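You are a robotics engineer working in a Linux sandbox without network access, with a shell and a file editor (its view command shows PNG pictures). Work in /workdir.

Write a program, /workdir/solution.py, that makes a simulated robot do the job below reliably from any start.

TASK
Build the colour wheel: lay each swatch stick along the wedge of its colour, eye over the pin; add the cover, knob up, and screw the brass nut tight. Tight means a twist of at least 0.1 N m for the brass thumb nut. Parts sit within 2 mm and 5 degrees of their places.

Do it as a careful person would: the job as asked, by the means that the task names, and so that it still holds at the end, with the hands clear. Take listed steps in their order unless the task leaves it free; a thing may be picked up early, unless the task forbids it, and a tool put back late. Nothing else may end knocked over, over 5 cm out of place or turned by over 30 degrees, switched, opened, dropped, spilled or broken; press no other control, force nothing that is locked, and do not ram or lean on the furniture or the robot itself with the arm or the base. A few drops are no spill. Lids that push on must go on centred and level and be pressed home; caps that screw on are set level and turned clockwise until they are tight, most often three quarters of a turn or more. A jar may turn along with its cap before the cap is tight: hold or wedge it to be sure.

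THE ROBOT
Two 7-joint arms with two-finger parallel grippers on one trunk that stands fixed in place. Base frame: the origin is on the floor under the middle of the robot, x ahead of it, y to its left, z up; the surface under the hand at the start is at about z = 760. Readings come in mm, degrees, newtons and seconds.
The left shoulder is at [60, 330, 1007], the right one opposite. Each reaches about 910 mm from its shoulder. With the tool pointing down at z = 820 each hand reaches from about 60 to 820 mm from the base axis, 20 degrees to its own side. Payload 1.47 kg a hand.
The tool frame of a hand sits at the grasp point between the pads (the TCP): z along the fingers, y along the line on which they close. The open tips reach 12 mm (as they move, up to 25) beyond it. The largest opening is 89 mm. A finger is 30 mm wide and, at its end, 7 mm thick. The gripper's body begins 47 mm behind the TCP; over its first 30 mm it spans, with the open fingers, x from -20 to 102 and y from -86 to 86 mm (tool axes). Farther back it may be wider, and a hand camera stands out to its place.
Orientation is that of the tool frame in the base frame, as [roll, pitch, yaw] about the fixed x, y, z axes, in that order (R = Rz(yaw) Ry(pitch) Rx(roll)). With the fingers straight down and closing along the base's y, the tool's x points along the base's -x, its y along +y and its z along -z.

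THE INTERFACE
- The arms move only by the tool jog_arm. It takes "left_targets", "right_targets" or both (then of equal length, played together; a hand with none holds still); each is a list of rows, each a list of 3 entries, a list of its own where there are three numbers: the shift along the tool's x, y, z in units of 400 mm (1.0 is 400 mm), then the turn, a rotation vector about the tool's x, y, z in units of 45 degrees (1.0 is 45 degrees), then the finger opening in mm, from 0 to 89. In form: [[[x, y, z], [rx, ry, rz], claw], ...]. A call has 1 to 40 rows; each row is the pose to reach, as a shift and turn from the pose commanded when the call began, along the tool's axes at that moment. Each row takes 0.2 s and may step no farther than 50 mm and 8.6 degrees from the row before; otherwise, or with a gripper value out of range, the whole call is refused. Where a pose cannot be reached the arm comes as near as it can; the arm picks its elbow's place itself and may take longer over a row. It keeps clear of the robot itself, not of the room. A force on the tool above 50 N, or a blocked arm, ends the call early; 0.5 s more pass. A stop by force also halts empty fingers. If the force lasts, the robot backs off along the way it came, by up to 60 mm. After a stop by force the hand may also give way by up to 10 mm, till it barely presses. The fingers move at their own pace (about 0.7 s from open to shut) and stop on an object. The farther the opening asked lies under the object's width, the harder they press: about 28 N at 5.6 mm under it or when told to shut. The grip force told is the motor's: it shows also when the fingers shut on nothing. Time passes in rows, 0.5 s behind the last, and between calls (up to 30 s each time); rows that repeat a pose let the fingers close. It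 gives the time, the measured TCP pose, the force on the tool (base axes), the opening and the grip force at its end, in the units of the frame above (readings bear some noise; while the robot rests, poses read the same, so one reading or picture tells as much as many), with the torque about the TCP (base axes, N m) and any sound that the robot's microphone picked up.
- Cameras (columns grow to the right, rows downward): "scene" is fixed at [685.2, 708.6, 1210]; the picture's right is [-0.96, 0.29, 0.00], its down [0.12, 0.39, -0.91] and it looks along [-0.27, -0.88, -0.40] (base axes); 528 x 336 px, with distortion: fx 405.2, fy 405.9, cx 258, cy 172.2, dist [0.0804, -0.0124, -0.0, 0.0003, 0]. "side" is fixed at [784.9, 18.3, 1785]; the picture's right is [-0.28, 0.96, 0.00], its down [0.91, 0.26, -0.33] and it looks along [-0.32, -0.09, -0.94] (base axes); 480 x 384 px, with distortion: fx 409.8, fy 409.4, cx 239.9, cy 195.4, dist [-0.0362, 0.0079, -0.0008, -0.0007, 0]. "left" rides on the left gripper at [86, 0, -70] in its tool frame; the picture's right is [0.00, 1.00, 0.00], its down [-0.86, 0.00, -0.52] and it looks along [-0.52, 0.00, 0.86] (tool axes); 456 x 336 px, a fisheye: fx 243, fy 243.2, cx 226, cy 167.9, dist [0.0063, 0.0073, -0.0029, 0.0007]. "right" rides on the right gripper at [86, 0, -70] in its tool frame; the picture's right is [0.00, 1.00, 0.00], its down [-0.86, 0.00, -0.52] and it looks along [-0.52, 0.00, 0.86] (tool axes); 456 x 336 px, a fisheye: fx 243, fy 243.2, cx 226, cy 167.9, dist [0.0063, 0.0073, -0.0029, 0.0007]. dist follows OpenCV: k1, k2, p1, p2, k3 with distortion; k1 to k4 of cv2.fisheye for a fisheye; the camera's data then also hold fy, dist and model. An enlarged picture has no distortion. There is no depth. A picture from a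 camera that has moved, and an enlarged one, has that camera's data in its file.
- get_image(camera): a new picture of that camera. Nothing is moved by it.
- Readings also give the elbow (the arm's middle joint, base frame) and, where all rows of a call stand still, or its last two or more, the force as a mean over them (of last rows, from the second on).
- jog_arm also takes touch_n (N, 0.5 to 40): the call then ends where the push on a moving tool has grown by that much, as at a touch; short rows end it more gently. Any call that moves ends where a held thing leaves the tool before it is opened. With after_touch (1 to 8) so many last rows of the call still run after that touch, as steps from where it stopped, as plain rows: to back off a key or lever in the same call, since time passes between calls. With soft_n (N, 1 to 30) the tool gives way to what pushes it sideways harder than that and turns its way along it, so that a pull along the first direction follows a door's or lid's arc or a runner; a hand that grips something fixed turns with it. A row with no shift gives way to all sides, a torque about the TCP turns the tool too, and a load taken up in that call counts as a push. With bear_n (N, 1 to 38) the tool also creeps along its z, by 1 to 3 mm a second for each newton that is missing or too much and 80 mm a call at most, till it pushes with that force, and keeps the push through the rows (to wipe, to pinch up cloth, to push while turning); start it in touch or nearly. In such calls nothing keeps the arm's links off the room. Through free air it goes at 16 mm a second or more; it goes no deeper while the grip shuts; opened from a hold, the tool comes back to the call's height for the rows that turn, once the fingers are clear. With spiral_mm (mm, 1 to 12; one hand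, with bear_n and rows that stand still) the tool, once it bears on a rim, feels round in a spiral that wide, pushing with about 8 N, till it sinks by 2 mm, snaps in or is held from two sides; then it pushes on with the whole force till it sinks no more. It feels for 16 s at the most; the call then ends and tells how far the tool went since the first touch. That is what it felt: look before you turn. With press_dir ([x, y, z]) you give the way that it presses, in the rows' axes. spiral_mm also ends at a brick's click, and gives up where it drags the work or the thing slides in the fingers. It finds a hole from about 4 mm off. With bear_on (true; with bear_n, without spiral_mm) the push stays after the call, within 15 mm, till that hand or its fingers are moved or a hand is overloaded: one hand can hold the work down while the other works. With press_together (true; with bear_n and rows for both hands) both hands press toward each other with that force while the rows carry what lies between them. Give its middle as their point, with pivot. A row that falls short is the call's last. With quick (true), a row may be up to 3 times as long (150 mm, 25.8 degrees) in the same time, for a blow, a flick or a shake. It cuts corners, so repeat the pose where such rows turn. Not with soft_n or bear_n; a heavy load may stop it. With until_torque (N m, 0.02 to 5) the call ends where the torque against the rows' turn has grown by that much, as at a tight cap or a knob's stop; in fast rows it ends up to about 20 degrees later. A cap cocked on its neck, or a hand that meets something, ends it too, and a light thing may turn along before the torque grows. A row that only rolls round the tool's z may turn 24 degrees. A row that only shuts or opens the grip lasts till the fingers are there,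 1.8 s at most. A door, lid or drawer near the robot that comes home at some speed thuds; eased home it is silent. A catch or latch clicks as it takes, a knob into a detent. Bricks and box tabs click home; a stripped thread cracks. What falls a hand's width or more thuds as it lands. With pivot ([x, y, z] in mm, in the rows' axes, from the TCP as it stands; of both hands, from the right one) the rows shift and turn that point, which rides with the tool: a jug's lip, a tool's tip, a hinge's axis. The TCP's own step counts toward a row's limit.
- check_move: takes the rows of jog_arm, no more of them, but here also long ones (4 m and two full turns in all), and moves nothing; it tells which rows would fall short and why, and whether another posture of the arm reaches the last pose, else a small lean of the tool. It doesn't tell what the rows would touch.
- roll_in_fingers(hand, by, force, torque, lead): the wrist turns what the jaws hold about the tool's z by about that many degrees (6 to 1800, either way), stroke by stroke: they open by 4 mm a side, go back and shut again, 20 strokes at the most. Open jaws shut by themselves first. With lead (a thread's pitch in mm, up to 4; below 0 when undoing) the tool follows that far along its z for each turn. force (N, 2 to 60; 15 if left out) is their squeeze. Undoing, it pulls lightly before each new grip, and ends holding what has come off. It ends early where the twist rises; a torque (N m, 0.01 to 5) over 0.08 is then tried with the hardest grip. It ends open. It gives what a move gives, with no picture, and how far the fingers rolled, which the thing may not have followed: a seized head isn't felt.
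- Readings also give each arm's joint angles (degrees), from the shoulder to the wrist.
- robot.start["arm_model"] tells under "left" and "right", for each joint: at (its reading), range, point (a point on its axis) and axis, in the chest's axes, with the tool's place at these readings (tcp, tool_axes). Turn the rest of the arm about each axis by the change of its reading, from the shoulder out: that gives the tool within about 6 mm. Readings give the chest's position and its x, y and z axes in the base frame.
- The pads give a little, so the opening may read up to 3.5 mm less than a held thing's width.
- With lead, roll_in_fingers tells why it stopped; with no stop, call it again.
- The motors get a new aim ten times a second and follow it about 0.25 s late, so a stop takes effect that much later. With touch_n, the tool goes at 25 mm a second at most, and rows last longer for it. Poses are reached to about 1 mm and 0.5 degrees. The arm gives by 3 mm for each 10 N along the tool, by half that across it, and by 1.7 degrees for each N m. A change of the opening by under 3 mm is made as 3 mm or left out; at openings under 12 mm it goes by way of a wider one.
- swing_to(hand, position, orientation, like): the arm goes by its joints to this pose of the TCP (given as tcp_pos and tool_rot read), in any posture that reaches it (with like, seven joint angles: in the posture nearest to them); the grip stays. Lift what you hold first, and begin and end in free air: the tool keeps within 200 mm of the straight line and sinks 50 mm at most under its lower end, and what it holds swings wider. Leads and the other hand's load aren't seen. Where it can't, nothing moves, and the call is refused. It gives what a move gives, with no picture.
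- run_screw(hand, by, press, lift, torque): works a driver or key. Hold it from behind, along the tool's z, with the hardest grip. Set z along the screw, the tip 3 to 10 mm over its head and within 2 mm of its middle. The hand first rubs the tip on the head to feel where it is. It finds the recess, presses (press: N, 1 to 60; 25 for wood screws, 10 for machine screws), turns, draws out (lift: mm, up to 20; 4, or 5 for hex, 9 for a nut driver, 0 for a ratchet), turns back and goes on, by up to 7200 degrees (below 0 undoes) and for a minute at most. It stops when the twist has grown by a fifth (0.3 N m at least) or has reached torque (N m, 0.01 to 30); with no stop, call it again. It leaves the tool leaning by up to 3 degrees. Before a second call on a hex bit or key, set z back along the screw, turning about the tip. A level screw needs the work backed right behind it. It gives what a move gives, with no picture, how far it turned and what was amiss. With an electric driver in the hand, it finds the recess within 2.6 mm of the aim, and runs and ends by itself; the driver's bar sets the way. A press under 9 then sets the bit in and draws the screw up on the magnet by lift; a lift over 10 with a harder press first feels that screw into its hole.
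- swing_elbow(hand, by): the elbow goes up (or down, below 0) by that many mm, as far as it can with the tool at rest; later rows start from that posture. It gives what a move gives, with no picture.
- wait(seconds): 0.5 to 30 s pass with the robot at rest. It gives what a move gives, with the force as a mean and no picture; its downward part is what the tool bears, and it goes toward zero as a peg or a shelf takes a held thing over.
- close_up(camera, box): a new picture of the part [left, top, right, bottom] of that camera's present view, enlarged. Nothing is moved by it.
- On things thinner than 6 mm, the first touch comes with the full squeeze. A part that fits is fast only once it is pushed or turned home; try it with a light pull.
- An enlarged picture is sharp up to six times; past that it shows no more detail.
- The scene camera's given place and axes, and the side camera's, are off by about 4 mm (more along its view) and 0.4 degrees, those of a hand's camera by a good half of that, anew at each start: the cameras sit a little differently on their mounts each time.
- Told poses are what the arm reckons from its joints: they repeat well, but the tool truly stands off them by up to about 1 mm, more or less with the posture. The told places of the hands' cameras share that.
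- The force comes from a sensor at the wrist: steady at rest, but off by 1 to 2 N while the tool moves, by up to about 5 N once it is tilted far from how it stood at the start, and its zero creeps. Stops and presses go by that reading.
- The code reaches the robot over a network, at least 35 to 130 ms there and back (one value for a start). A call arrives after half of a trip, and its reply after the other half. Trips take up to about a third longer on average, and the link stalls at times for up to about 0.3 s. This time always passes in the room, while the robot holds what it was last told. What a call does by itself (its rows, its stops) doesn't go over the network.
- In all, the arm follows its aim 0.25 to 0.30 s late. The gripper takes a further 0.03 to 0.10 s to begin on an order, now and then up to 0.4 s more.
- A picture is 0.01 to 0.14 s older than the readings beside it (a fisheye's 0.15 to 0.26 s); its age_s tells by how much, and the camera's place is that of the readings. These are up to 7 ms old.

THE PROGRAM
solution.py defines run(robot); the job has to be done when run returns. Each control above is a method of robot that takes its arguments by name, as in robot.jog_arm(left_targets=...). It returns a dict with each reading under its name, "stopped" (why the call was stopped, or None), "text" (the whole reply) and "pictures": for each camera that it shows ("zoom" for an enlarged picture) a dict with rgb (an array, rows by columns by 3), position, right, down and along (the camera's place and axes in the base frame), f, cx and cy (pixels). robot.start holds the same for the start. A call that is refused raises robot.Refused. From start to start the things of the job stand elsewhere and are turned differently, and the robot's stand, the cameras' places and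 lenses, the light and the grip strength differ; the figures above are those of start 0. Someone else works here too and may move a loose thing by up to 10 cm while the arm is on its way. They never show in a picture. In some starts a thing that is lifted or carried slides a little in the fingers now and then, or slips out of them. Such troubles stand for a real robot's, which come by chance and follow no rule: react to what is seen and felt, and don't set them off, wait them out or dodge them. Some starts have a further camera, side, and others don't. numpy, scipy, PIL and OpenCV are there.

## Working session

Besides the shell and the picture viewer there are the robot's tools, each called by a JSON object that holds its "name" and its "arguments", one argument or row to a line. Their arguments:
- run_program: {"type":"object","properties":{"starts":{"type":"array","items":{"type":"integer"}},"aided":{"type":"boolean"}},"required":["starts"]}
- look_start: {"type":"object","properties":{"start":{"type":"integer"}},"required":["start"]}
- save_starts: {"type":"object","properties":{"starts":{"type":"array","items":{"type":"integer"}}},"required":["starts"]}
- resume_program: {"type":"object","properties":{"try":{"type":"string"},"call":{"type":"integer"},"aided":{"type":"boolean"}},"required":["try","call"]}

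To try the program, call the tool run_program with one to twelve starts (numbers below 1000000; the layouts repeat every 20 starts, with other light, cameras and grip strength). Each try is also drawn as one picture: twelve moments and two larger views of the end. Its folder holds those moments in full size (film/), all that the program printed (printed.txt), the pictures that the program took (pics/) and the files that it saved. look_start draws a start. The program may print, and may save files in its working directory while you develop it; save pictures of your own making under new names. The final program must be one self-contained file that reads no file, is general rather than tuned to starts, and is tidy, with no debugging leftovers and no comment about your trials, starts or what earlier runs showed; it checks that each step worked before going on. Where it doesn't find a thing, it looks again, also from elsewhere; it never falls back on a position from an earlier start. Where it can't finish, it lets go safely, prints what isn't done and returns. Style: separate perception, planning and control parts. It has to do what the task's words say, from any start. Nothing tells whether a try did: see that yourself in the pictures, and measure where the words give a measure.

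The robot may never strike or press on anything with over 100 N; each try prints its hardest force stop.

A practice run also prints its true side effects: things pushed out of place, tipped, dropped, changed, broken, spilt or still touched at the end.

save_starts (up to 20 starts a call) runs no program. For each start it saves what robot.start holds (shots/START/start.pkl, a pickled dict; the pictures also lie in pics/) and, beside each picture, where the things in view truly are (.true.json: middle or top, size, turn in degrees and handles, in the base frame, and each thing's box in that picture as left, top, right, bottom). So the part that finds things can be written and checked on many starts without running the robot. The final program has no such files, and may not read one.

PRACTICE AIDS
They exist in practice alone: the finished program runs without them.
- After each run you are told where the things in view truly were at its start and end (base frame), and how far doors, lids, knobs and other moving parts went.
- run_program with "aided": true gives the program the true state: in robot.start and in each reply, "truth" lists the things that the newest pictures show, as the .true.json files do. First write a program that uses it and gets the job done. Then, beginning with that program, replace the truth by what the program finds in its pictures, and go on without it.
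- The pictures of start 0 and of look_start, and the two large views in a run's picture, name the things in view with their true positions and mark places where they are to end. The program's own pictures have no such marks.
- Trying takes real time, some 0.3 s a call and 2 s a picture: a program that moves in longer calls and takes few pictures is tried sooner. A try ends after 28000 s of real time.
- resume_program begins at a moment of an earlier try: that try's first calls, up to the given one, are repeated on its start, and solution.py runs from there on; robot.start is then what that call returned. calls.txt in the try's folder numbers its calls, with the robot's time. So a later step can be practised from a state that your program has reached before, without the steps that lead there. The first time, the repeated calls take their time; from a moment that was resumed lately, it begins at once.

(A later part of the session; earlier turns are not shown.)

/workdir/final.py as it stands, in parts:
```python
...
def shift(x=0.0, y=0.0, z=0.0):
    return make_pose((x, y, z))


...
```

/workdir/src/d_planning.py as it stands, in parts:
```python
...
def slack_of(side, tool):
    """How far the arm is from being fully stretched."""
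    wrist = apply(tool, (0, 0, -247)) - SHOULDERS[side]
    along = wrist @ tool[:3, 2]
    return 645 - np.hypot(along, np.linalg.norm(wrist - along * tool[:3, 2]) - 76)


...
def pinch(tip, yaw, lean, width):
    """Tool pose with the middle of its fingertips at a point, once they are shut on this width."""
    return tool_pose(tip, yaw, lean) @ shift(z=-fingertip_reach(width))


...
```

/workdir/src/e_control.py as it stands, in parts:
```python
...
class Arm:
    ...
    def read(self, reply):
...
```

{"name": "run_program", "arguments": {
  "starts": [116,117,118,119,100,102,103,106,107,109]
}}

```text
start 116: the program ran to its end; ended at 635 s after 298 calls; force stops 0; side effects: none; picture: runs/036_start116/film.png
truly, at the start (base frame, mm): colour wheel base middle [671.0, -105.0, 787.0], turned -100.0 degrees; red swatch stick middle [582.0, -381.0, 778.0], turned -176.0 degrees; orange swatch stick middle [599.0, 196.0, 778.0], turned -177.0 degrees; yellow swatch stick middle [575.0, -261.0, 778.0], turned -176.0 degrees; green swatch stick middle [604.0, 116.0, 778.0], turned -177.0 degrees; teal swatch stick middle [587.0, -461.0, 778.0], turned -176.0 degrees; blue swatch stick middle [594.0, 275.0, 778.0], turned -177.0 degrees; purple swatch stick middle [580.0, -341.0, 778.0], turned -176.0 degrees; pink swatch stick middle [606.0, 76.0, 778.0], turned -177.0 degrees; white swatch stick middle [597.0, 235.0, 778.0], turned -177.0 degrees; grey swatch stick middle [585.0, -421.0, 778.0], turned -176.0 degrees; black swatch stick middle [601.0, 156.0, 778.0], turned -177.0 degrees; brown swatch stick middle [577.0, -301.0, 778.0], turned -176.0 degrees; round hub cover middle [718.0, 66.0, 777.0], turned -32.0 degrees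; brass thumb nut middle [751.0, -266.0, 767.0], turned 39.0 degrees; left colour wheel parts board middle [629.0, 177.0, 768.0], turned -87.0 degrees
truly, at the end (base frame, mm): colour wheel base middle [671.0, -104.0, 787.0], turned -108.0 degrees; red swatch stick middle [726.0, -122.0, 782.0], turned -17.0 degrees; orange swatch stick middle [709.0, -146.0, 782.0], turned -48.0 degrees; yellow swatch stick middle [683.0, -160.0, 782.0], turned -78.0 degrees; green swatch stick middle [653.0, -159.0, 782.0], turned -108.0 degrees; teal swatch stick middle [628.0, -143.0, 782.0], turned -138.0 degrees; blue swatch stick middle [615.0, -117.0, 782.0], turned -167.0 degrees; purple swatch stick middle [617.0, -87.0, 782.0], turned 163.0 degrees; pink swatch stick middle [633.0, -62.0, 782.0], turned 133.0 degrees; white swatch stick middle [659.0, -49.0, 782.0], turned 102.0 degrees; grey swatch stick middle [689.0, -50.0, 782.0], turned 72.0 degrees; black swatch stick middle [713.0, -66.0, 782.0], turned 42.0 degrees; brown swatch stick middle [727.0, -92.0, 782.0], turned 12.0 degrees; round hub cover middle [672.0, -105.0, 793.0], turned -48.0 degrees; brass thumb nut middle [671.0, -104.0, 809.0], turned -6.0 degrees; right colour wheel parts board middle [610.0, -359.0, 768.0], turned -86.0 degrees
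truly, parts that move: sanding bit turns from 0 (shut) to 360 (open) degrees: -0 at the start, -0 to -0 on the way, -0 at the end

start 117: the program ran to its end; ended at 698 s after 309 calls; force stops 0; side effects: none; picture: runs/036_start117/film.png
truly, at the start (base frame, mm): colour wheel base middle [587.0, -72.0, 787.0], turned 28.0 degrees; red swatch stick middle [566.0, -354.0, 778.0], turned 175.0 degrees; orange swatch stick middle [583.0, 241.0, 778.0], turned 174.0 degrees; yellow swatch stick middle [576.0, -234.0, 778.0], turned 175.0 degrees; green swatch stick middle [575.0, 162.0, 778.0], turned 174.0 degrees; teal swatch stick middle [560.0, -433.0, 778.0], turned 175.0 degrees; blue swatch stick middle [592.0, 321.0, 778.0], turned 174.0 degrees; purple swatch stick middle [570.0, -314.0, 778.0], turned 175.0 degrees; pink swatch stick middle [571.0, 122.0, 778.0], turned 174.0 degrees; white swatch stick middle [587.0, 281.0, 778.0], turned 174.0 degrees; grey swatch stick middle [563.0, -393.0, 778.0], turned 175.0 degrees; black swatch stick middle [579.0, 202.0, 778.0], turned 174.0 degrees; brown swatch stick middle [573.0, -274.0, 778.0], turned 175.0 degrees; round hub cover middle [682.0, 200.0, 777.0], turned -123.0 degrees; brass thumb nut middle [643.0, -423.0, 774.0], turned 47.0 degrees; left colour wheel parts board middle [610.0, 219.0, 768.0], turned -96.0 degrees
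truly, at the end (base frame, mm): colour wheel base middle [587.0, -72.0, 787.0], turned 29.0 degrees; red swatch stick middle [560.0, -22.0, 782.0], turned 119.0 degrees; orange swatch stick middle [589.0, -15.0, 782.0], turned 89.0 degrees; yellow swatch stick middle [617.0, -23.0, 782.0], turned 59.0 degrees; green swatch stick middle [638.0, -45.0, 782.0], turned 29.0 degrees; teal swatch stick middle [644.0, -73.0, 782.0], turned -1.0 degrees; blue swatch stick middle [637.0, -102.0, 782.0], turned -31.0 degrees; purple swatch stick middle [615.0, -122.0, 782.0], turned -61.0 degrees; pink swatch stick middle [586.0, -129.0, 782.0], turned -91.0 degrees; white swatch stick middle [558.0, -121.0, 782.0], turned -122.0 degrees; grey swatch stick middle [537.0, -99.0, 782.0], turned -151.0 degrees; black swatch stick middle [530.0, -71.0, 782.0], turned 179.0 degrees; brown swatch stick middle [539.0, -43.0, 782.0], turned 149.0 degrees; round hub cover middle [587.0, -72.0, 793.0], turned -149.0 degrees; brass thumb nut middle [587.0, -72.0, 809.0], turned 22.0 degrees; right colour wheel parts board middle [597.0, -336.0, 768.0], turned -95.0 degrees

start 118: the program ran to its end; ended at 709 s after 342 calls; force stops 0; side effects: none; picture: runs/036_start118/film.png
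truly, at the start (base frame, mm): colour wheel base middle [733.0, -116.0, 787.0], turned 32.0 degrees; red swatch stick middle [652.0, -416.0, 778.0], turned 164.0 degrees; orange swatch stick middle [689.0, 164.0, 778.0], turned 177.0 degrees; yellow swatch stick middle [684.0, -301.0, 778.0], turned 164.0 degrees; green swatch stick middle [685.0, 84.0, 778.0], turned 177.0 degrees; teal swatch stick middle [630.0, -493.0, 778.0], turned 164.0 degrees; blue swatch stick middle [694.0, 244.0, 778.0], turned 177.0 degrees; purple swatch stick middle [663.0, -378.0, 778.0], turned 164.0 degrees; pink swatch stick middle [683.0, 44.0, 778.0], turned 177.0 degrees; white swatch stick middle [692.0, 204.0, 778.0], turned 177.0 degrees; grey swatch stick middle [641.0, -455.0, 778.0], turned 164.0 degrees; black swatch stick middle [687.0, 124.0, 778.0], turned 177.0 degrees; brown swatch stick middle [673.0, -340.0, 778.0], turned 164.0 degrees; round hub cover middle [783.0, 162.0, 777.0], turned -7.0 degrees; brass thumb nut middle [790.0, -368.0, 772.0], turned -13.0 degrees
truly, at the end (base frame, mm): colour wheel base middle [735.0, -119.0, 787.0], turned 33.0 degrees; red swatch stick middle [705.0, -71.0, 782.0], turned 123.0 degrees; orange swatch stick middle [733.0, -62.0, 782.0], turned 93.0 degrees; yellow swatch stick middle [761.0, -68.0, 782.0], turned 63.0 degrees; green swatch stick middle [784.0, -88.0, 782.0], turned 33.0 degrees; teal swatch stick middle [792.0, -116.0, 782.0], turned 3.0 degrees; blue swatch stick middle [786.0, -145.0, 782.0], turned -27.0 degrees; purple swatch stick middle [766.0, -167.0, 782.0], turned -57.0 degrees; pink swatch stick middle [738.0, -176.0, 782.0], turned -87.0 degrees; white swatch stick middle [709.0,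 -169.0, 782.0], turned -117.0 degrees; grey swatch stick middle [687.0, -149.0, 782.0], turned -147.0 degrees; black swatch stick middle [678.0, -121.0, 782.0], turned -177.0 degrees; brown swatch stick middle [684.0, -92.0, 782.0], turned 153.0 degrees; round hub cover middle [735.0, -119.0, 793.0], turned -30.0 degrees; brass thumb nut middle [735.0, -119.0, 809.0], turned -43.0 degrees; right colour wheel parts board middle [685.0, -405.0, 768.0], turned -106.0 degrees
truly, parts that move: sanding bit turns from 0 (shut) to 360 (open) degrees: -0 at the start, -0 to -0 on the way, -0 at the end

start 119: the program ran to its end; ended at 827 s after 368 calls; force stops 0; side effects: none; picture: runs/036_start119/film.png
truly, at the start (base frame, mm): colour wheel base middle [728.0, -32.0, 787.0], turned -149.0 degrees; red swatch stick middle [642.0, -362.0, 778.0], turned -176.0 degrees; orange swatch stick middle [670.0, 242.0, 778.0], turned -179.0 degrees; yellow swatch stick middle [635.0, -243.0, 778.0], turned -176.0 degrees; green swatch stick middle [671.0, 162.0, 778.0], turned -179.0 degrees; teal swatch stick middle [647.0, -442.0, 778.0], turned -176.0 degrees; blue swatch stick middle [668.0, 322.0, 778.0], turned -179.0 degrees; purple swatch stick middle [640.0, -322.0, 778.0], turned -176.0 degrees; pink swatch stick middle [672.0, 122.0, 778.0], turned -179.0 degrees; white swatch stick middle [669.0, 282.0, 778.0], turned -179.0 degrees; grey swatch stick middle [645.0, -402.0, 778.0], turned -176.0 degrees; black swatch stick middle [671.0, 202.0, 778.0], turned -179.0 degrees; brown swatch stick middle [637.0, -282.0, 778.0], turned -176.0 degrees; round hub cover middle [795.0, 297.0, 775.0], turned -136.0 degrees; brass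 thumb nut middle [708.0, -295.0, 774.0], turned -131.0 degrees; right colour wheel parts board middle [670.0, -341.0, 768.0], turned -86.0 degrees
truly, at the end (base frame, mm): colour wheel base middle [705.0, -44.0, 787.0], turned -149.0 degrees; red swatch stick middle [734.0, -93.0, 782.0], turned -59.0 degrees; orange swatch stick middle [706.0, -101.0, 782.0], turned -90.0 degrees; yellow swatch stick middle [677.0, -93.0, 782.0], turned -119.0 degrees; green swatch stick middle [656.0, -72.0, 782.0], turned -150.0 degrees; teal swatch stick middle [648.0, -44.0, 782.0], turned -180.0 degrees; blue swatch stick middle [656.0, -16.0, 782.0], turned 151.0 degrees; purple swatch stick middle [676.0, 6.0, 782.0], turned 121.0 degrees; pink swatch stick middle [705.0, 13.0, 782.0], turned 91.0 degrees; white swatch stick middle [734.0, 6.0, 782.0], turned 61.0 degrees; grey swatch stick middle [754.0, -15.0, 782.0], turned 31.0 degrees; black swatch stick middle [763.0, -43.0, 782.0], turned 1.0 degrees; brown swatch stick middle [755.0, -72.0, 782.0], turned -29.0 degrees; round hub cover middle [705.0, -44.0, 793.0], turned -170.0 degrees; brass thumb nut middle [705.0, -44.0, 809.0], turned -166.0 degrees; right colour wheel parts board middle [670.0, -341.0, 768.0], turned -86.0 degrees

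start 100: the program ran to its end; ended at 657 s after 324 calls; force stops 0; side effects: none; picture: runs/036_start100/film.png
truly, at the start (base frame, mm): colour wheel base middle [537.0, -112.0, 787.0], turned 164.0 degrees; red swatch stick middle [544.0, -444.0, 778.0], turned 172.0 degrees; orange swatch stick middle [600.0, 146.0, 778.0], turned 174.0 degrees; yellow swatch stick middle [560.0, -325.0, 778.0], turned 172.0 degrees; green swatch stick middle [593.0, 67.0, 778.0], turned 174.0 degrees; teal swatch stick middle [532.0, -523.0, 778.0], turned 172.0 degrees; blue swatch stick middle [608.0, 226.0, 778.0], turned 174.0 degrees; purple swatch stick middle [549.0, -404.0, 778.0], turned 172.0 degrees; pink swatch stick middle [589.0, 27.0, 778.0], turned 174.0 degrees; white swatch stick middle [604.0, 186.0, 778.0], turned 174.0 degrees; grey swatch stick middle [538.0, -484.0, 778.0], turned 172.0 degrees; black swatch stick middle [596.0, 107.0, 778.0], turned 174.0 degrees; brown swatch stick middle [555.0, -365.0, 778.0], turned 172.0 degrees; round hub cover middle [703.0, -22.0, 775.0], turned -38.0 degrees; brass thumb nut middle [632.0, -272.0, 767.0], turned 170.0 degrees; left colour wheel parts board middle [628.0, 124.0, 768.0], turned -96.0 degrees
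truly, at the end (base frame, mm): colour wheel base middle [538.0, -112.0, 787.0], turned 162.0 degrees; red swatch stick middle [520.0, -167.0, 782.0], turned -108.0 degrees; orange swatch stick middle [496.0, -150.0, 782.0], turned -138.0 degrees; yellow swatch stick middle [482.0, -124.0, 782.0], turned -167.0 degrees; green swatch stick middle [484.0, -95.0, 782.0], turned 163.0 degrees; teal swatch stick middle [500.0, -70.0, 782.0], turned 132.0 degrees; blue swatch stick middle [526.0, -56.0, 782.0], turned 102.0 degrees; purple swatch stick middle [556.0, -58.0, 782.0], turned 72.0 degrees; pink swatch stick middle [581.0, -74.0, 782.0], turned 42.0 degrees; white swatch stick middle [594.0, -100.0, 782.0], turned 12.0 degrees; grey swatch stick middle [592.0, -130.0, 782.0], turned -18.0 degrees; black swatch stick middle [576.0, -154.0, 782.0], turned -48.0 degrees; brown swatch stick middle [550.0, -168.0, 782.0], turned -78.0 degrees; round hub cover middle [538.0, -112.0, 793.0], turned -45.0 degrees; brass thumb nut middle [538.0, -112.0, 809.0], turned 129.0 degrees; right colour wheel parts board middle [575.0, -428.0, 768.0], turned -98.0 degrees
truly, parts that move: electric nail file switch turns from -12 (shut) to 12 (open) degrees: -12 at the start, -12 to -12 on the way, -12 at the end; sanding bit turns from 0 (shut) to 360 (open) degrees: -0 at the start, -0 to -0 on the way, -0 at the end

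start 102: the program ran to its end; ended at 660 s after 304 calls; force stops 0; side effects: none; picture: runs/036_start102/film.png
truly, at the start (base frame, mm): colour wheel base middle [625.0, -205.0, 787.0], turned 129.0 degrees; red swatch stick middle [538.0, -466.0, 778.0], turned -178.0 degrees; orange swatch stick middle [540.0, 75.0, 778.0], turned -177.0 degrees; yellow swatch stick middle [533.0, -346.0, 778.0], turned -178.0 degrees; green swatch stick middle [545.0, -5.0, 778.0], turned -177.0 degrees; teal swatch stick middle [541.0, -546.0, 778.0], turned -178.0 degrees; blue swatch stick middle [536.0, 155.0, 778.0], turned -177.0 degrees; purple swatch stick middle [536.0, -426.0, 778.0], turned -178.0 degrees; pink swatch stick middle [547.0, -45.0, 778.0], turned -177.0 degrees; white swatch stick middle [538.0, 115.0, 778.0], turned -177.0 degrees; grey swatch stick middle [539.0, -506.0, 778.0], turned -178.0 degrees; black swatch stick middle [543.0, 35.0, 778.0], turned -177.0 degrees; brown swatch stick middle [534.0, -386.0, 778.0], turned -178.0 degrees; round hub cover middle [655.0, 151.0, 777.0], turned -142.0 degrees; brass thumb nut middle [638.0, -459.0, 774.0], turned -100.0 degrees; left colour wheel parts board middle [571.0, 56.0, 768.0], turned -87.0 degrees
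truly, at the end (base frame, mm): colour wheel base middle [625.0, -206.0, 787.0], turned 137.0 degrees; red swatch stick middle [585.0, -247.0, 782.0], turned -133.0 degrees; orange swatch stick middle [570.0, -222.0, 782.0], turned -163.0 degrees; yellow swatch stick middle [569.0, -193.0, 782.0], turned 167.0 degrees; green swatch stick middle [583.0, -167.0, 782.0], turned 137.0 degrees; teal swatch stick middle [608.0, -151.0, 782.0], turned 107.0 degrees; blue swatch stick middle [638.0, -150.0, 782.0], turned 77.0 degrees; purple swatch stick middle [664.0, -165.0, 782.0], turned 47.0 degrees; pink swatch stick middle [679.0, -190.0, 782.0], turned 17.0 degrees; white swatch stick middle [681.0, -219.0, 782.0], turned -13.0 degrees; grey swatch stick middle [666.0, -245.0, 782.0], turned -43.0 degrees; black swatch stick middle [641.0, -261.0, 782.0], turned -73.0 degrees; brown swatch stick middle [611.0, -261.0, 782.0], turned -103.0 degrees; round hub cover middle [625.0, -206.0, 793.0], turned 169.0 degrees; brass thumb nut middle [625.0, -206.0, 809.0], turned -137.0 degrees; right colour wheel parts board middle [566.0, -445.0, 768.0], turned -88.0 degrees
truly, parts that move: electric nail file switch turns from -12 (shut) to 12 (open) degrees: -12 at the start, -12 to -12 on the way, -12 at the end; sanding bit turns from 0 (shut) to 360 (open) degrees: -0 at the start, -0 to -0 on the way, -0 at the end

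start 103: the program ran to its end; ended at 680 s after 310 calls; force stops 0; side effects: none; picture: runs/036_start103/film.png
truly, at the start (base frame, mm): colour wheel base middle [706.0, -100.0, 787.0], turned -42.0 degrees; red swatch stick middle [684.0, -389.0, 778.0], turned 177.0 degrees; orange swatch stick middle [668.0, 214.0, 778.0], turned -170.0 degrees; yellow swatch stick middle [689.0, -269.0, 778.0], turned 177.0 degrees; green swatch stick middle [682.0, 135.0, 778.0], turned -170.0 degrees; teal swatch stick middle [680.0, -469.0, 778.0], turned 177.0 degrees; blue swatch stick middle [654.0, 293.0, 778.0], turned -170.0 degrees; purple swatch stick middle [685.0, -349.0, 778.0], turned 177.0 degrees; pink swatch stick middle [689.0, 96.0, 778.0], turned -170.0 degrees; white swatch stick middle [661.0, 254.0, 778.0], turned -170.0 degrees; grey swatch stick middle [682.0, -429.0, 778.0], turned 177.0 degrees; black swatch stick middle [675.0, 175.0, 778.0], turned -170.0 degrees; brown swatch stick middle [687.0, -309.0, 778.0], turned 177.0 degrees; round hub cover middle [763.0, 261.0, 777.0], turned -26.0 degrees; brass thumb nut middle [753.0, -496.0, 774.0], turned -22.0 degrees
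truly, at the end (base frame, mm): colour wheel base middle [707.0, -101.0, 787.0], turned -45.0 degrees; red swatch stick middle [747.0, -61.0, 782.0], turned 45.0 degrees; orange swatch stick middle [763.0, -86.0, 782.0], turned 15.0 degrees; yellow swatch stick middle [762.0, -116.0, 782.0], turned -15.0 degrees; green swatch stick middle [748.0, -142.0, 782.0], turned -45.0 degrees; teal swatch stick middle [722.0, -156.0, 782.0], turned -75.0 degrees; blue swatch stick middle [692.0, -156.0, 782.0], turned -105.0 degrees; purple swatch stick middle [666.0, -141.0, 782.0], turned -135.0 degrees; pink swatch stick middle [652.0, -116.0, 782.0], turned -164.0 degrees; white swatch stick middle [652.0, -86.0, 782.0], turned 165.0 degrees; grey swatch stick middle [667.0, -61.0, 782.0], turned 135.0 degrees; black swatch stick middle [692.0, -46.0, 782.0], turned 105.0 degrees; brown swatch stick middle [722.0, -46.0, 782.0], turned 75.0 degrees; round hub cover middle [707.0, -101.0, 793.0], turned -62.0 degrees; brass thumb nut middle [707.0, -101.0, 809.0], turned -57.0 degrees; right colour wheel parts board middle [714.0, -370.0, 768.0], turned -93.0 degrees
truly, parts that move: sanding bit turns from 0 (shut) to 360 (open) degrees: -0 at the start, -0 to -0 on the way, -0 at the end

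start 106: the program ran to its end; ended at 731 s after 334 calls; force stops 0; side effects: none; picture: runs/036_start106/film.png
truly, at the start (base frame, mm): colour wheel base middle [669.0, -221.0, 787.0], turned 123.0 degrees; red swatch stick middle [600.0, -507.0, 778.0], turned -175.0 degrees; orange swatch stick middle [636.0, 86.0, 778.0], turned 176.0 degrees; yellow swatch stick middle [590.0, -387.0, 778.0], turned -175.0 degrees; green swatch stick middle [630.0, 7.0, 778.0], turned 176.0 degrees; teal swatch stick middle [608.0, -586.0, 778.0], turned -175.0 degrees; blue swatch stick middle [641.0, 166.0, 778.0], turned 176.0 degrees; purple swatch stick middle [597.0, -467.0, 778.0], turned -175.0 degrees; pink swatch stick middle [627.0, -33.0, 778.0], turned 176.0 degrees; white swatch stick middle [638.0, 126.0, 778.0], turned 176.0 degrees; grey swatch stick middle [604.0, -547.0, 778.0], turned -175.0 degrees; black swatch stick middle [633.0, 47.0, 778.0], turned 176.0 degrees; brown swatch stick middle [593.0, -427.0, 778.0], turned -175.0 degrees; round hub cover middle [738.0, -75.0, 776.0], turned 105.0 degrees; brass thumb nut middle [696.0, -502.0, 774.0], turned 145.0 degrees; left colour wheel parts board middle [663.0, 64.0, 768.0], turned -94.0 degrees
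truly, at the end (base frame, mm): colour wheel base middle [670.0, -222.0, 787.0], turned 133.0 degrees; red swatch stick middle [628.0, -260.0, 782.0], turned -137.0 degrees; orange swatch stick middle [615.0, -234.0, 782.0], turned -167.0 degrees; yellow swatch stick middle [616.0, -205.0, 782.0], turned 163.0 degrees; green swatch stick middle [631.0, -180.0, 782.0], turned 133.0 degrees; teal swatch stick middle [657.0, -166.0, 782.0], turned 104.0 degrees; blue swatch stick middle [687.0, -167.0, 782.0], turned 73.0 degrees; purple swatch stick middle [712.0, -183.0, 782.0], turned 43.0 degrees; pink swatch stick middle [726.0, -209.0, 782.0], turned 13.0 degrees; white swatch stick middle [725.0, -238.0, 782.0], turned -17.0 degrees; grey swatch stick middle [709.0, -263.0, 782.0], turned -47.0 degrees; black swatch stick middle [683.0, -277.0, 782.0], turned -77.0 degrees; brown swatch stick middle [654.0, -276.0, 782.0], turned -107.0 degrees; round hub cover middle [670.0, -221.0, 793.0], turned 118.0 degrees; brass thumb nut middle [670.0, -222.0, 809.0], turned 115.0 degrees; right colour wheel parts board middle [628.0, -484.0, 768.0], turned -85.0 degrees
truly, parts that move: electric nail file switch turns from -12 (shut) to 12 (open) degrees: -12 at the start, -12 to -12 on the way, -12 at the end
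Setback: the stick does not settle over its place.

start 107: the program ran to its end; ended at 685 s after 316 calls; force stops 0; side effects: none; picture: runs/036_start107/film.png
truly, at the start (base frame, mm): colour wheel base middle [580.0, -66.0, 787.0], turned -69.0 degrees; red swatch stick middle [572.0, -347.0, 778.0], turned -174.0 degrees; orange swatch stick middle [571.0, 229.0, 778.0], turned -172.0 degrees; yellow swatch stick middle [559.0, -228.0, 778.0], turned -174.0 degrees; green swatch stick middle [582.0, 149.0, 778.0], turned -172.0 degrees; teal swatch stick middle [581.0, -427.0, 778.0], turned -174.0 degrees; blue swatch stick middle [560.0, 308.0, 778.0], turned -172.0 degrees; purple swatch stick middle [568.0, -308.0, 778.0], turned -174.0 degrees; pink swatch stick middle [587.0, 110.0, 778.0], turned -172.0 degrees; white swatch stick middle [566.0, 268.0, 778.0], turned -172.0 degrees; grey swatch stick middle [576.0, -387.0, 778.0], turned -174.0 degrees; black swatch stick middle [576.0, 189.0, 778.0], turned -172.0 degrees; brown swatch stick middle [563.0, -268.0, 778.0], turned -174.0 degrees; round hub cover middle [688.0, 129.0, 777.0], turned 146.0 degrees; brass thumb nut middle [664.0, -212.0, 774.0], turned -134.0 degrees; left colour wheel parts board middle [603.0, 213.0, 768.0], turned -82.0 degrees
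truly, at the end (base frame, mm): colour wheel base middle [579.0, -69.0, 787.0], turned -71.0 degrees; red swatch stick middle [633.0, -50.0, 782.0], turned 19.0 degrees; orange swatch stick middle [635.0, -80.0, 782.0], turned -11.0 degrees; yellow swatch stick middle [622.0, -107.0, 782.0], turned -41.0 degrees; green swatch stick middle [597.0, -123.0, 782.0], turned -71.0 degrees; teal swatch stick middle [568.0, -125.0, 782.0], turned -100.0 degrees; blue swatch stick middle [541.0, -113.0, 782.0], turned -131.0 degrees; purple swatch stick middle [525.0, -88.0, 782.0], turned -161.0 degrees; pink swatch stick middle [523.0, -59.0, 782.0], turned 170.0 degrees; white swatch stick middle [535.0, -32.0, 782.0], turned 139.0 degrees; grey swatch stick middle [560.0, -16.0, 782.0], turned 109.0 degrees; black swatch stick middle [590.0, -14.0, 782.0], turned 79.0 degrees; brown swatch stick middle [616.0, -26.0, 782.0], turned 49.0 degrees; round hub cover middle [578.0, -70.0, 793.0], turned 129.0 degrees; brass thumb nut middle [579.0, -69.0, 809.0], turned -168.0 degrees; right colour wheel parts board middle [599.0, -324.0, 768.0], turned -84.0 degrees

start 109: the program ran to its end; ended at 2175 s after 1199 calls; force stops 0; side effects: none; picture: runs/036_start109/film.png
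truly, at the start (base frame, mm): colour wheel base middle [706.0, -121.0, 787.0], turned 117.0 degrees; red swatch stick middle [632.0, -415.0, 778.0], turned 180.0 degrees; orange swatch stick middle [658.0, 178.0, 778.0], turned -167.0 degrees; yellow swatch stick middle [632.0, -295.0, 778.0], turned 180.0 degrees; green swatch stick middle [677.0, 100.0, 778.0], turned -167.0 degrees; teal swatch stick middle [632.0, -495.0, 778.0], turned 180.0 degrees; blue swatch stick middle [640.0, 255.0, 778.0], turned -167.0 degrees; purple swatch stick middle [632.0, -375.0, 778.0], turned 180.0 degrees; pink swatch stick middle [686.0, 61.0, 778.0], turned -167.0 degrees; white swatch stick middle [649.0, 217.0, 778.0], turned -167.0 degrees; grey swatch stick middle [632.0, -455.0, 778.0], turned 180.0 degrees; black swatch stick middle [667.0, 139.0, 778.0], turned -167.0 degrees; brown swatch stick middle [632.0, -335.0, 778.0], turned 180.0 degrees; round hub cover middle [791.0, 47.0, 775.0], turned -68.0 degrees; brass thumb nut middle [756.0, -405.0, 771.0], turned -36.0 degrees; right colour wheel parts board middle [661.0, -395.0, 768.0], turned -90.0 degrees
truly, at the end (base frame, mm): colour wheel base middle [708.0, -120.0, 787.0], turned 115.0 degrees; red swatch stick middle [656.0, -145.0, 782.0], turned -154.0 degrees; orange swatch stick middle [651.0, -116.0, 782.0], turned 175.0 degrees; yellow swatch stick middle [661.0, -87.0, 782.0], turned 145.0 degrees; green swatch stick middle [683.0, -68.0, 782.0], turned 115.0 degrees; teal swatch stick middle [712.0, -63.0, 782.0], turned 86.0 degrees; blue swatch stick middle [740.0, -73.0, 782.0], turned 56.0 degrees; purple swatch stick middle [760.0, -95.0, 782.0], turned 25.0 degrees; pink swatch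 stick middle [765.0, -125.0, 782.0], turned -4.0 degrees; white swatch stick middle [755.0, -152.0, 782.0], turned -34.0 degrees; grey swatch stick middle [732.0, -172.0, 782.0], turned -65.0 degrees; black swatch stick middle [703.0, -177.0, 782.0], turned -95.0 degrees; brown swatch stick middle [675.0, -167.0, 782.0], turned -125.0 degrees; round hub cover middle [707.0, -120.0, 793.0], turned -76.0 degrees; brass thumb nut middle [945.0, -318.0, 773.0], turned -180.0 degrees; right colour wheel parts board middle [661.0, -395.0, 768.0], turned -90.0 degrees
truly, parts that move: sanding bit turns from 0 (shut) to 360 (open) degrees: -0 at the start, -0 to -0 on the way, -0 at the end; electric nail file switch turns from -12 (shut) to 12 (open) degrees: -12 at the start, -12 to -12 on the way, -12 at the end
Setback: the right arm was stopped: stopped in row 4 (right hand): the held thing left the tool; the commanded pose is now the measured one.
Setback: no hand can take the nut from where it lies.
Setback: no hand can take the nut from where it lies.
Setback: no hand can take the nut from where it lies.
Setback: no hand can take the nut from where it lies.
Setback: no hand can take the nut from where it lies.
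Setback: no hand can take the nut from where it lies.
Setback: no hand can take the nut from where it lies.
Setback: no hand can take the nut from where it lies.
Setback: no hand can take the nut from where it lies.
Setback: no hand can take the nut from where it lies.
Not done: the nut is not tight.
```

View /workdir/runs/036_start109/film.png

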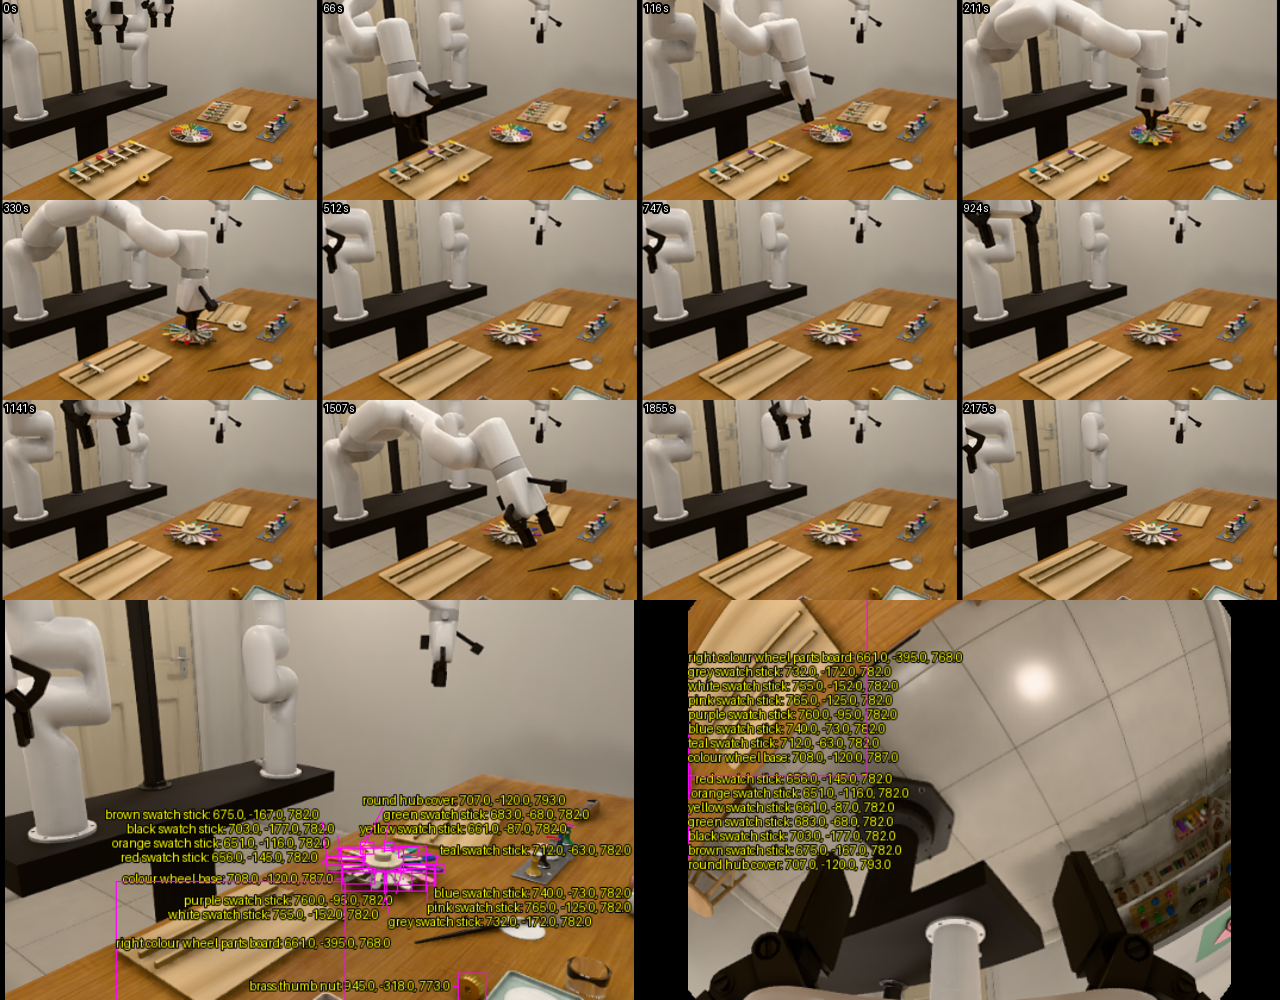

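```bash
cd /workdir; ls runs/036_start109 runs/036_start109/film | head -30 | tr '\n' ' '; cat > tmp/s.py <<'EOF'
exec(open('dev/lib.py').read())
for lean in (45,55,60,65,70,75,80):
    for up in (0,55):
        x=max(x for x in range(700,1000) if slack_of('right',shift(z=up)@pinch((x,-330,769),0,lean,25.5))>=8)
        print(lean,up,x,end=' | ')
    print()
EOF
python tmp/s.py
```

```text
runs/036_start109: calls.txt film film.png pics printed.txt solution.py  runs/036_start109/film: 00_0s.png 01_66s.png 02_116s.png 03_211s.png 04_330s.png 05_512s.png 06_747s.png 07_924s.png 08_1141s.png 09_1507s.png 10_1855s.png 11_2175s.png 45 0 935 | 45 55 941 | 
55 0 947 | 55 55 957 | 
60 0 948 | 60 55 960 | 
65 0 946 | 65 55 961 | 
70 0 941 | 70 55 958 | 
75 0 933 | 75 55 951 | 
80 0 941 | 80 55 949 | 
```

```bash
cd /workdir; ls; wc -l solution.py; md5sum solution.py; cat dev/build.sh; ls runs | tail -15
```

```text
dev
final.py
mont.py
old
pics
runs
shots
solution.py
src
start0
summ.py
tmp
2232 solution.py
0d81bf63e9e99c20006a6403f00215ca  solution.py
#!/bin/bash
cd /workdir; cat src/[a-f]_*.py > final.py
if [ "$1" = final ]; then cp final.py solution.py; else cat final.py dev/trace.py $@ > solution.py; fi
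python -m pyflakes final.py 2>/dev/null; python -c "import ast;ast.parse(open('solution.py').read())"; wc -l solution.py
031_start35
032_start28
033_start28
034_start25
035_start33
036_start100
036_start102
036_start103
036_start106
036_start107
036_start109
036_start116
036_start117
036_start118
036_start119
```

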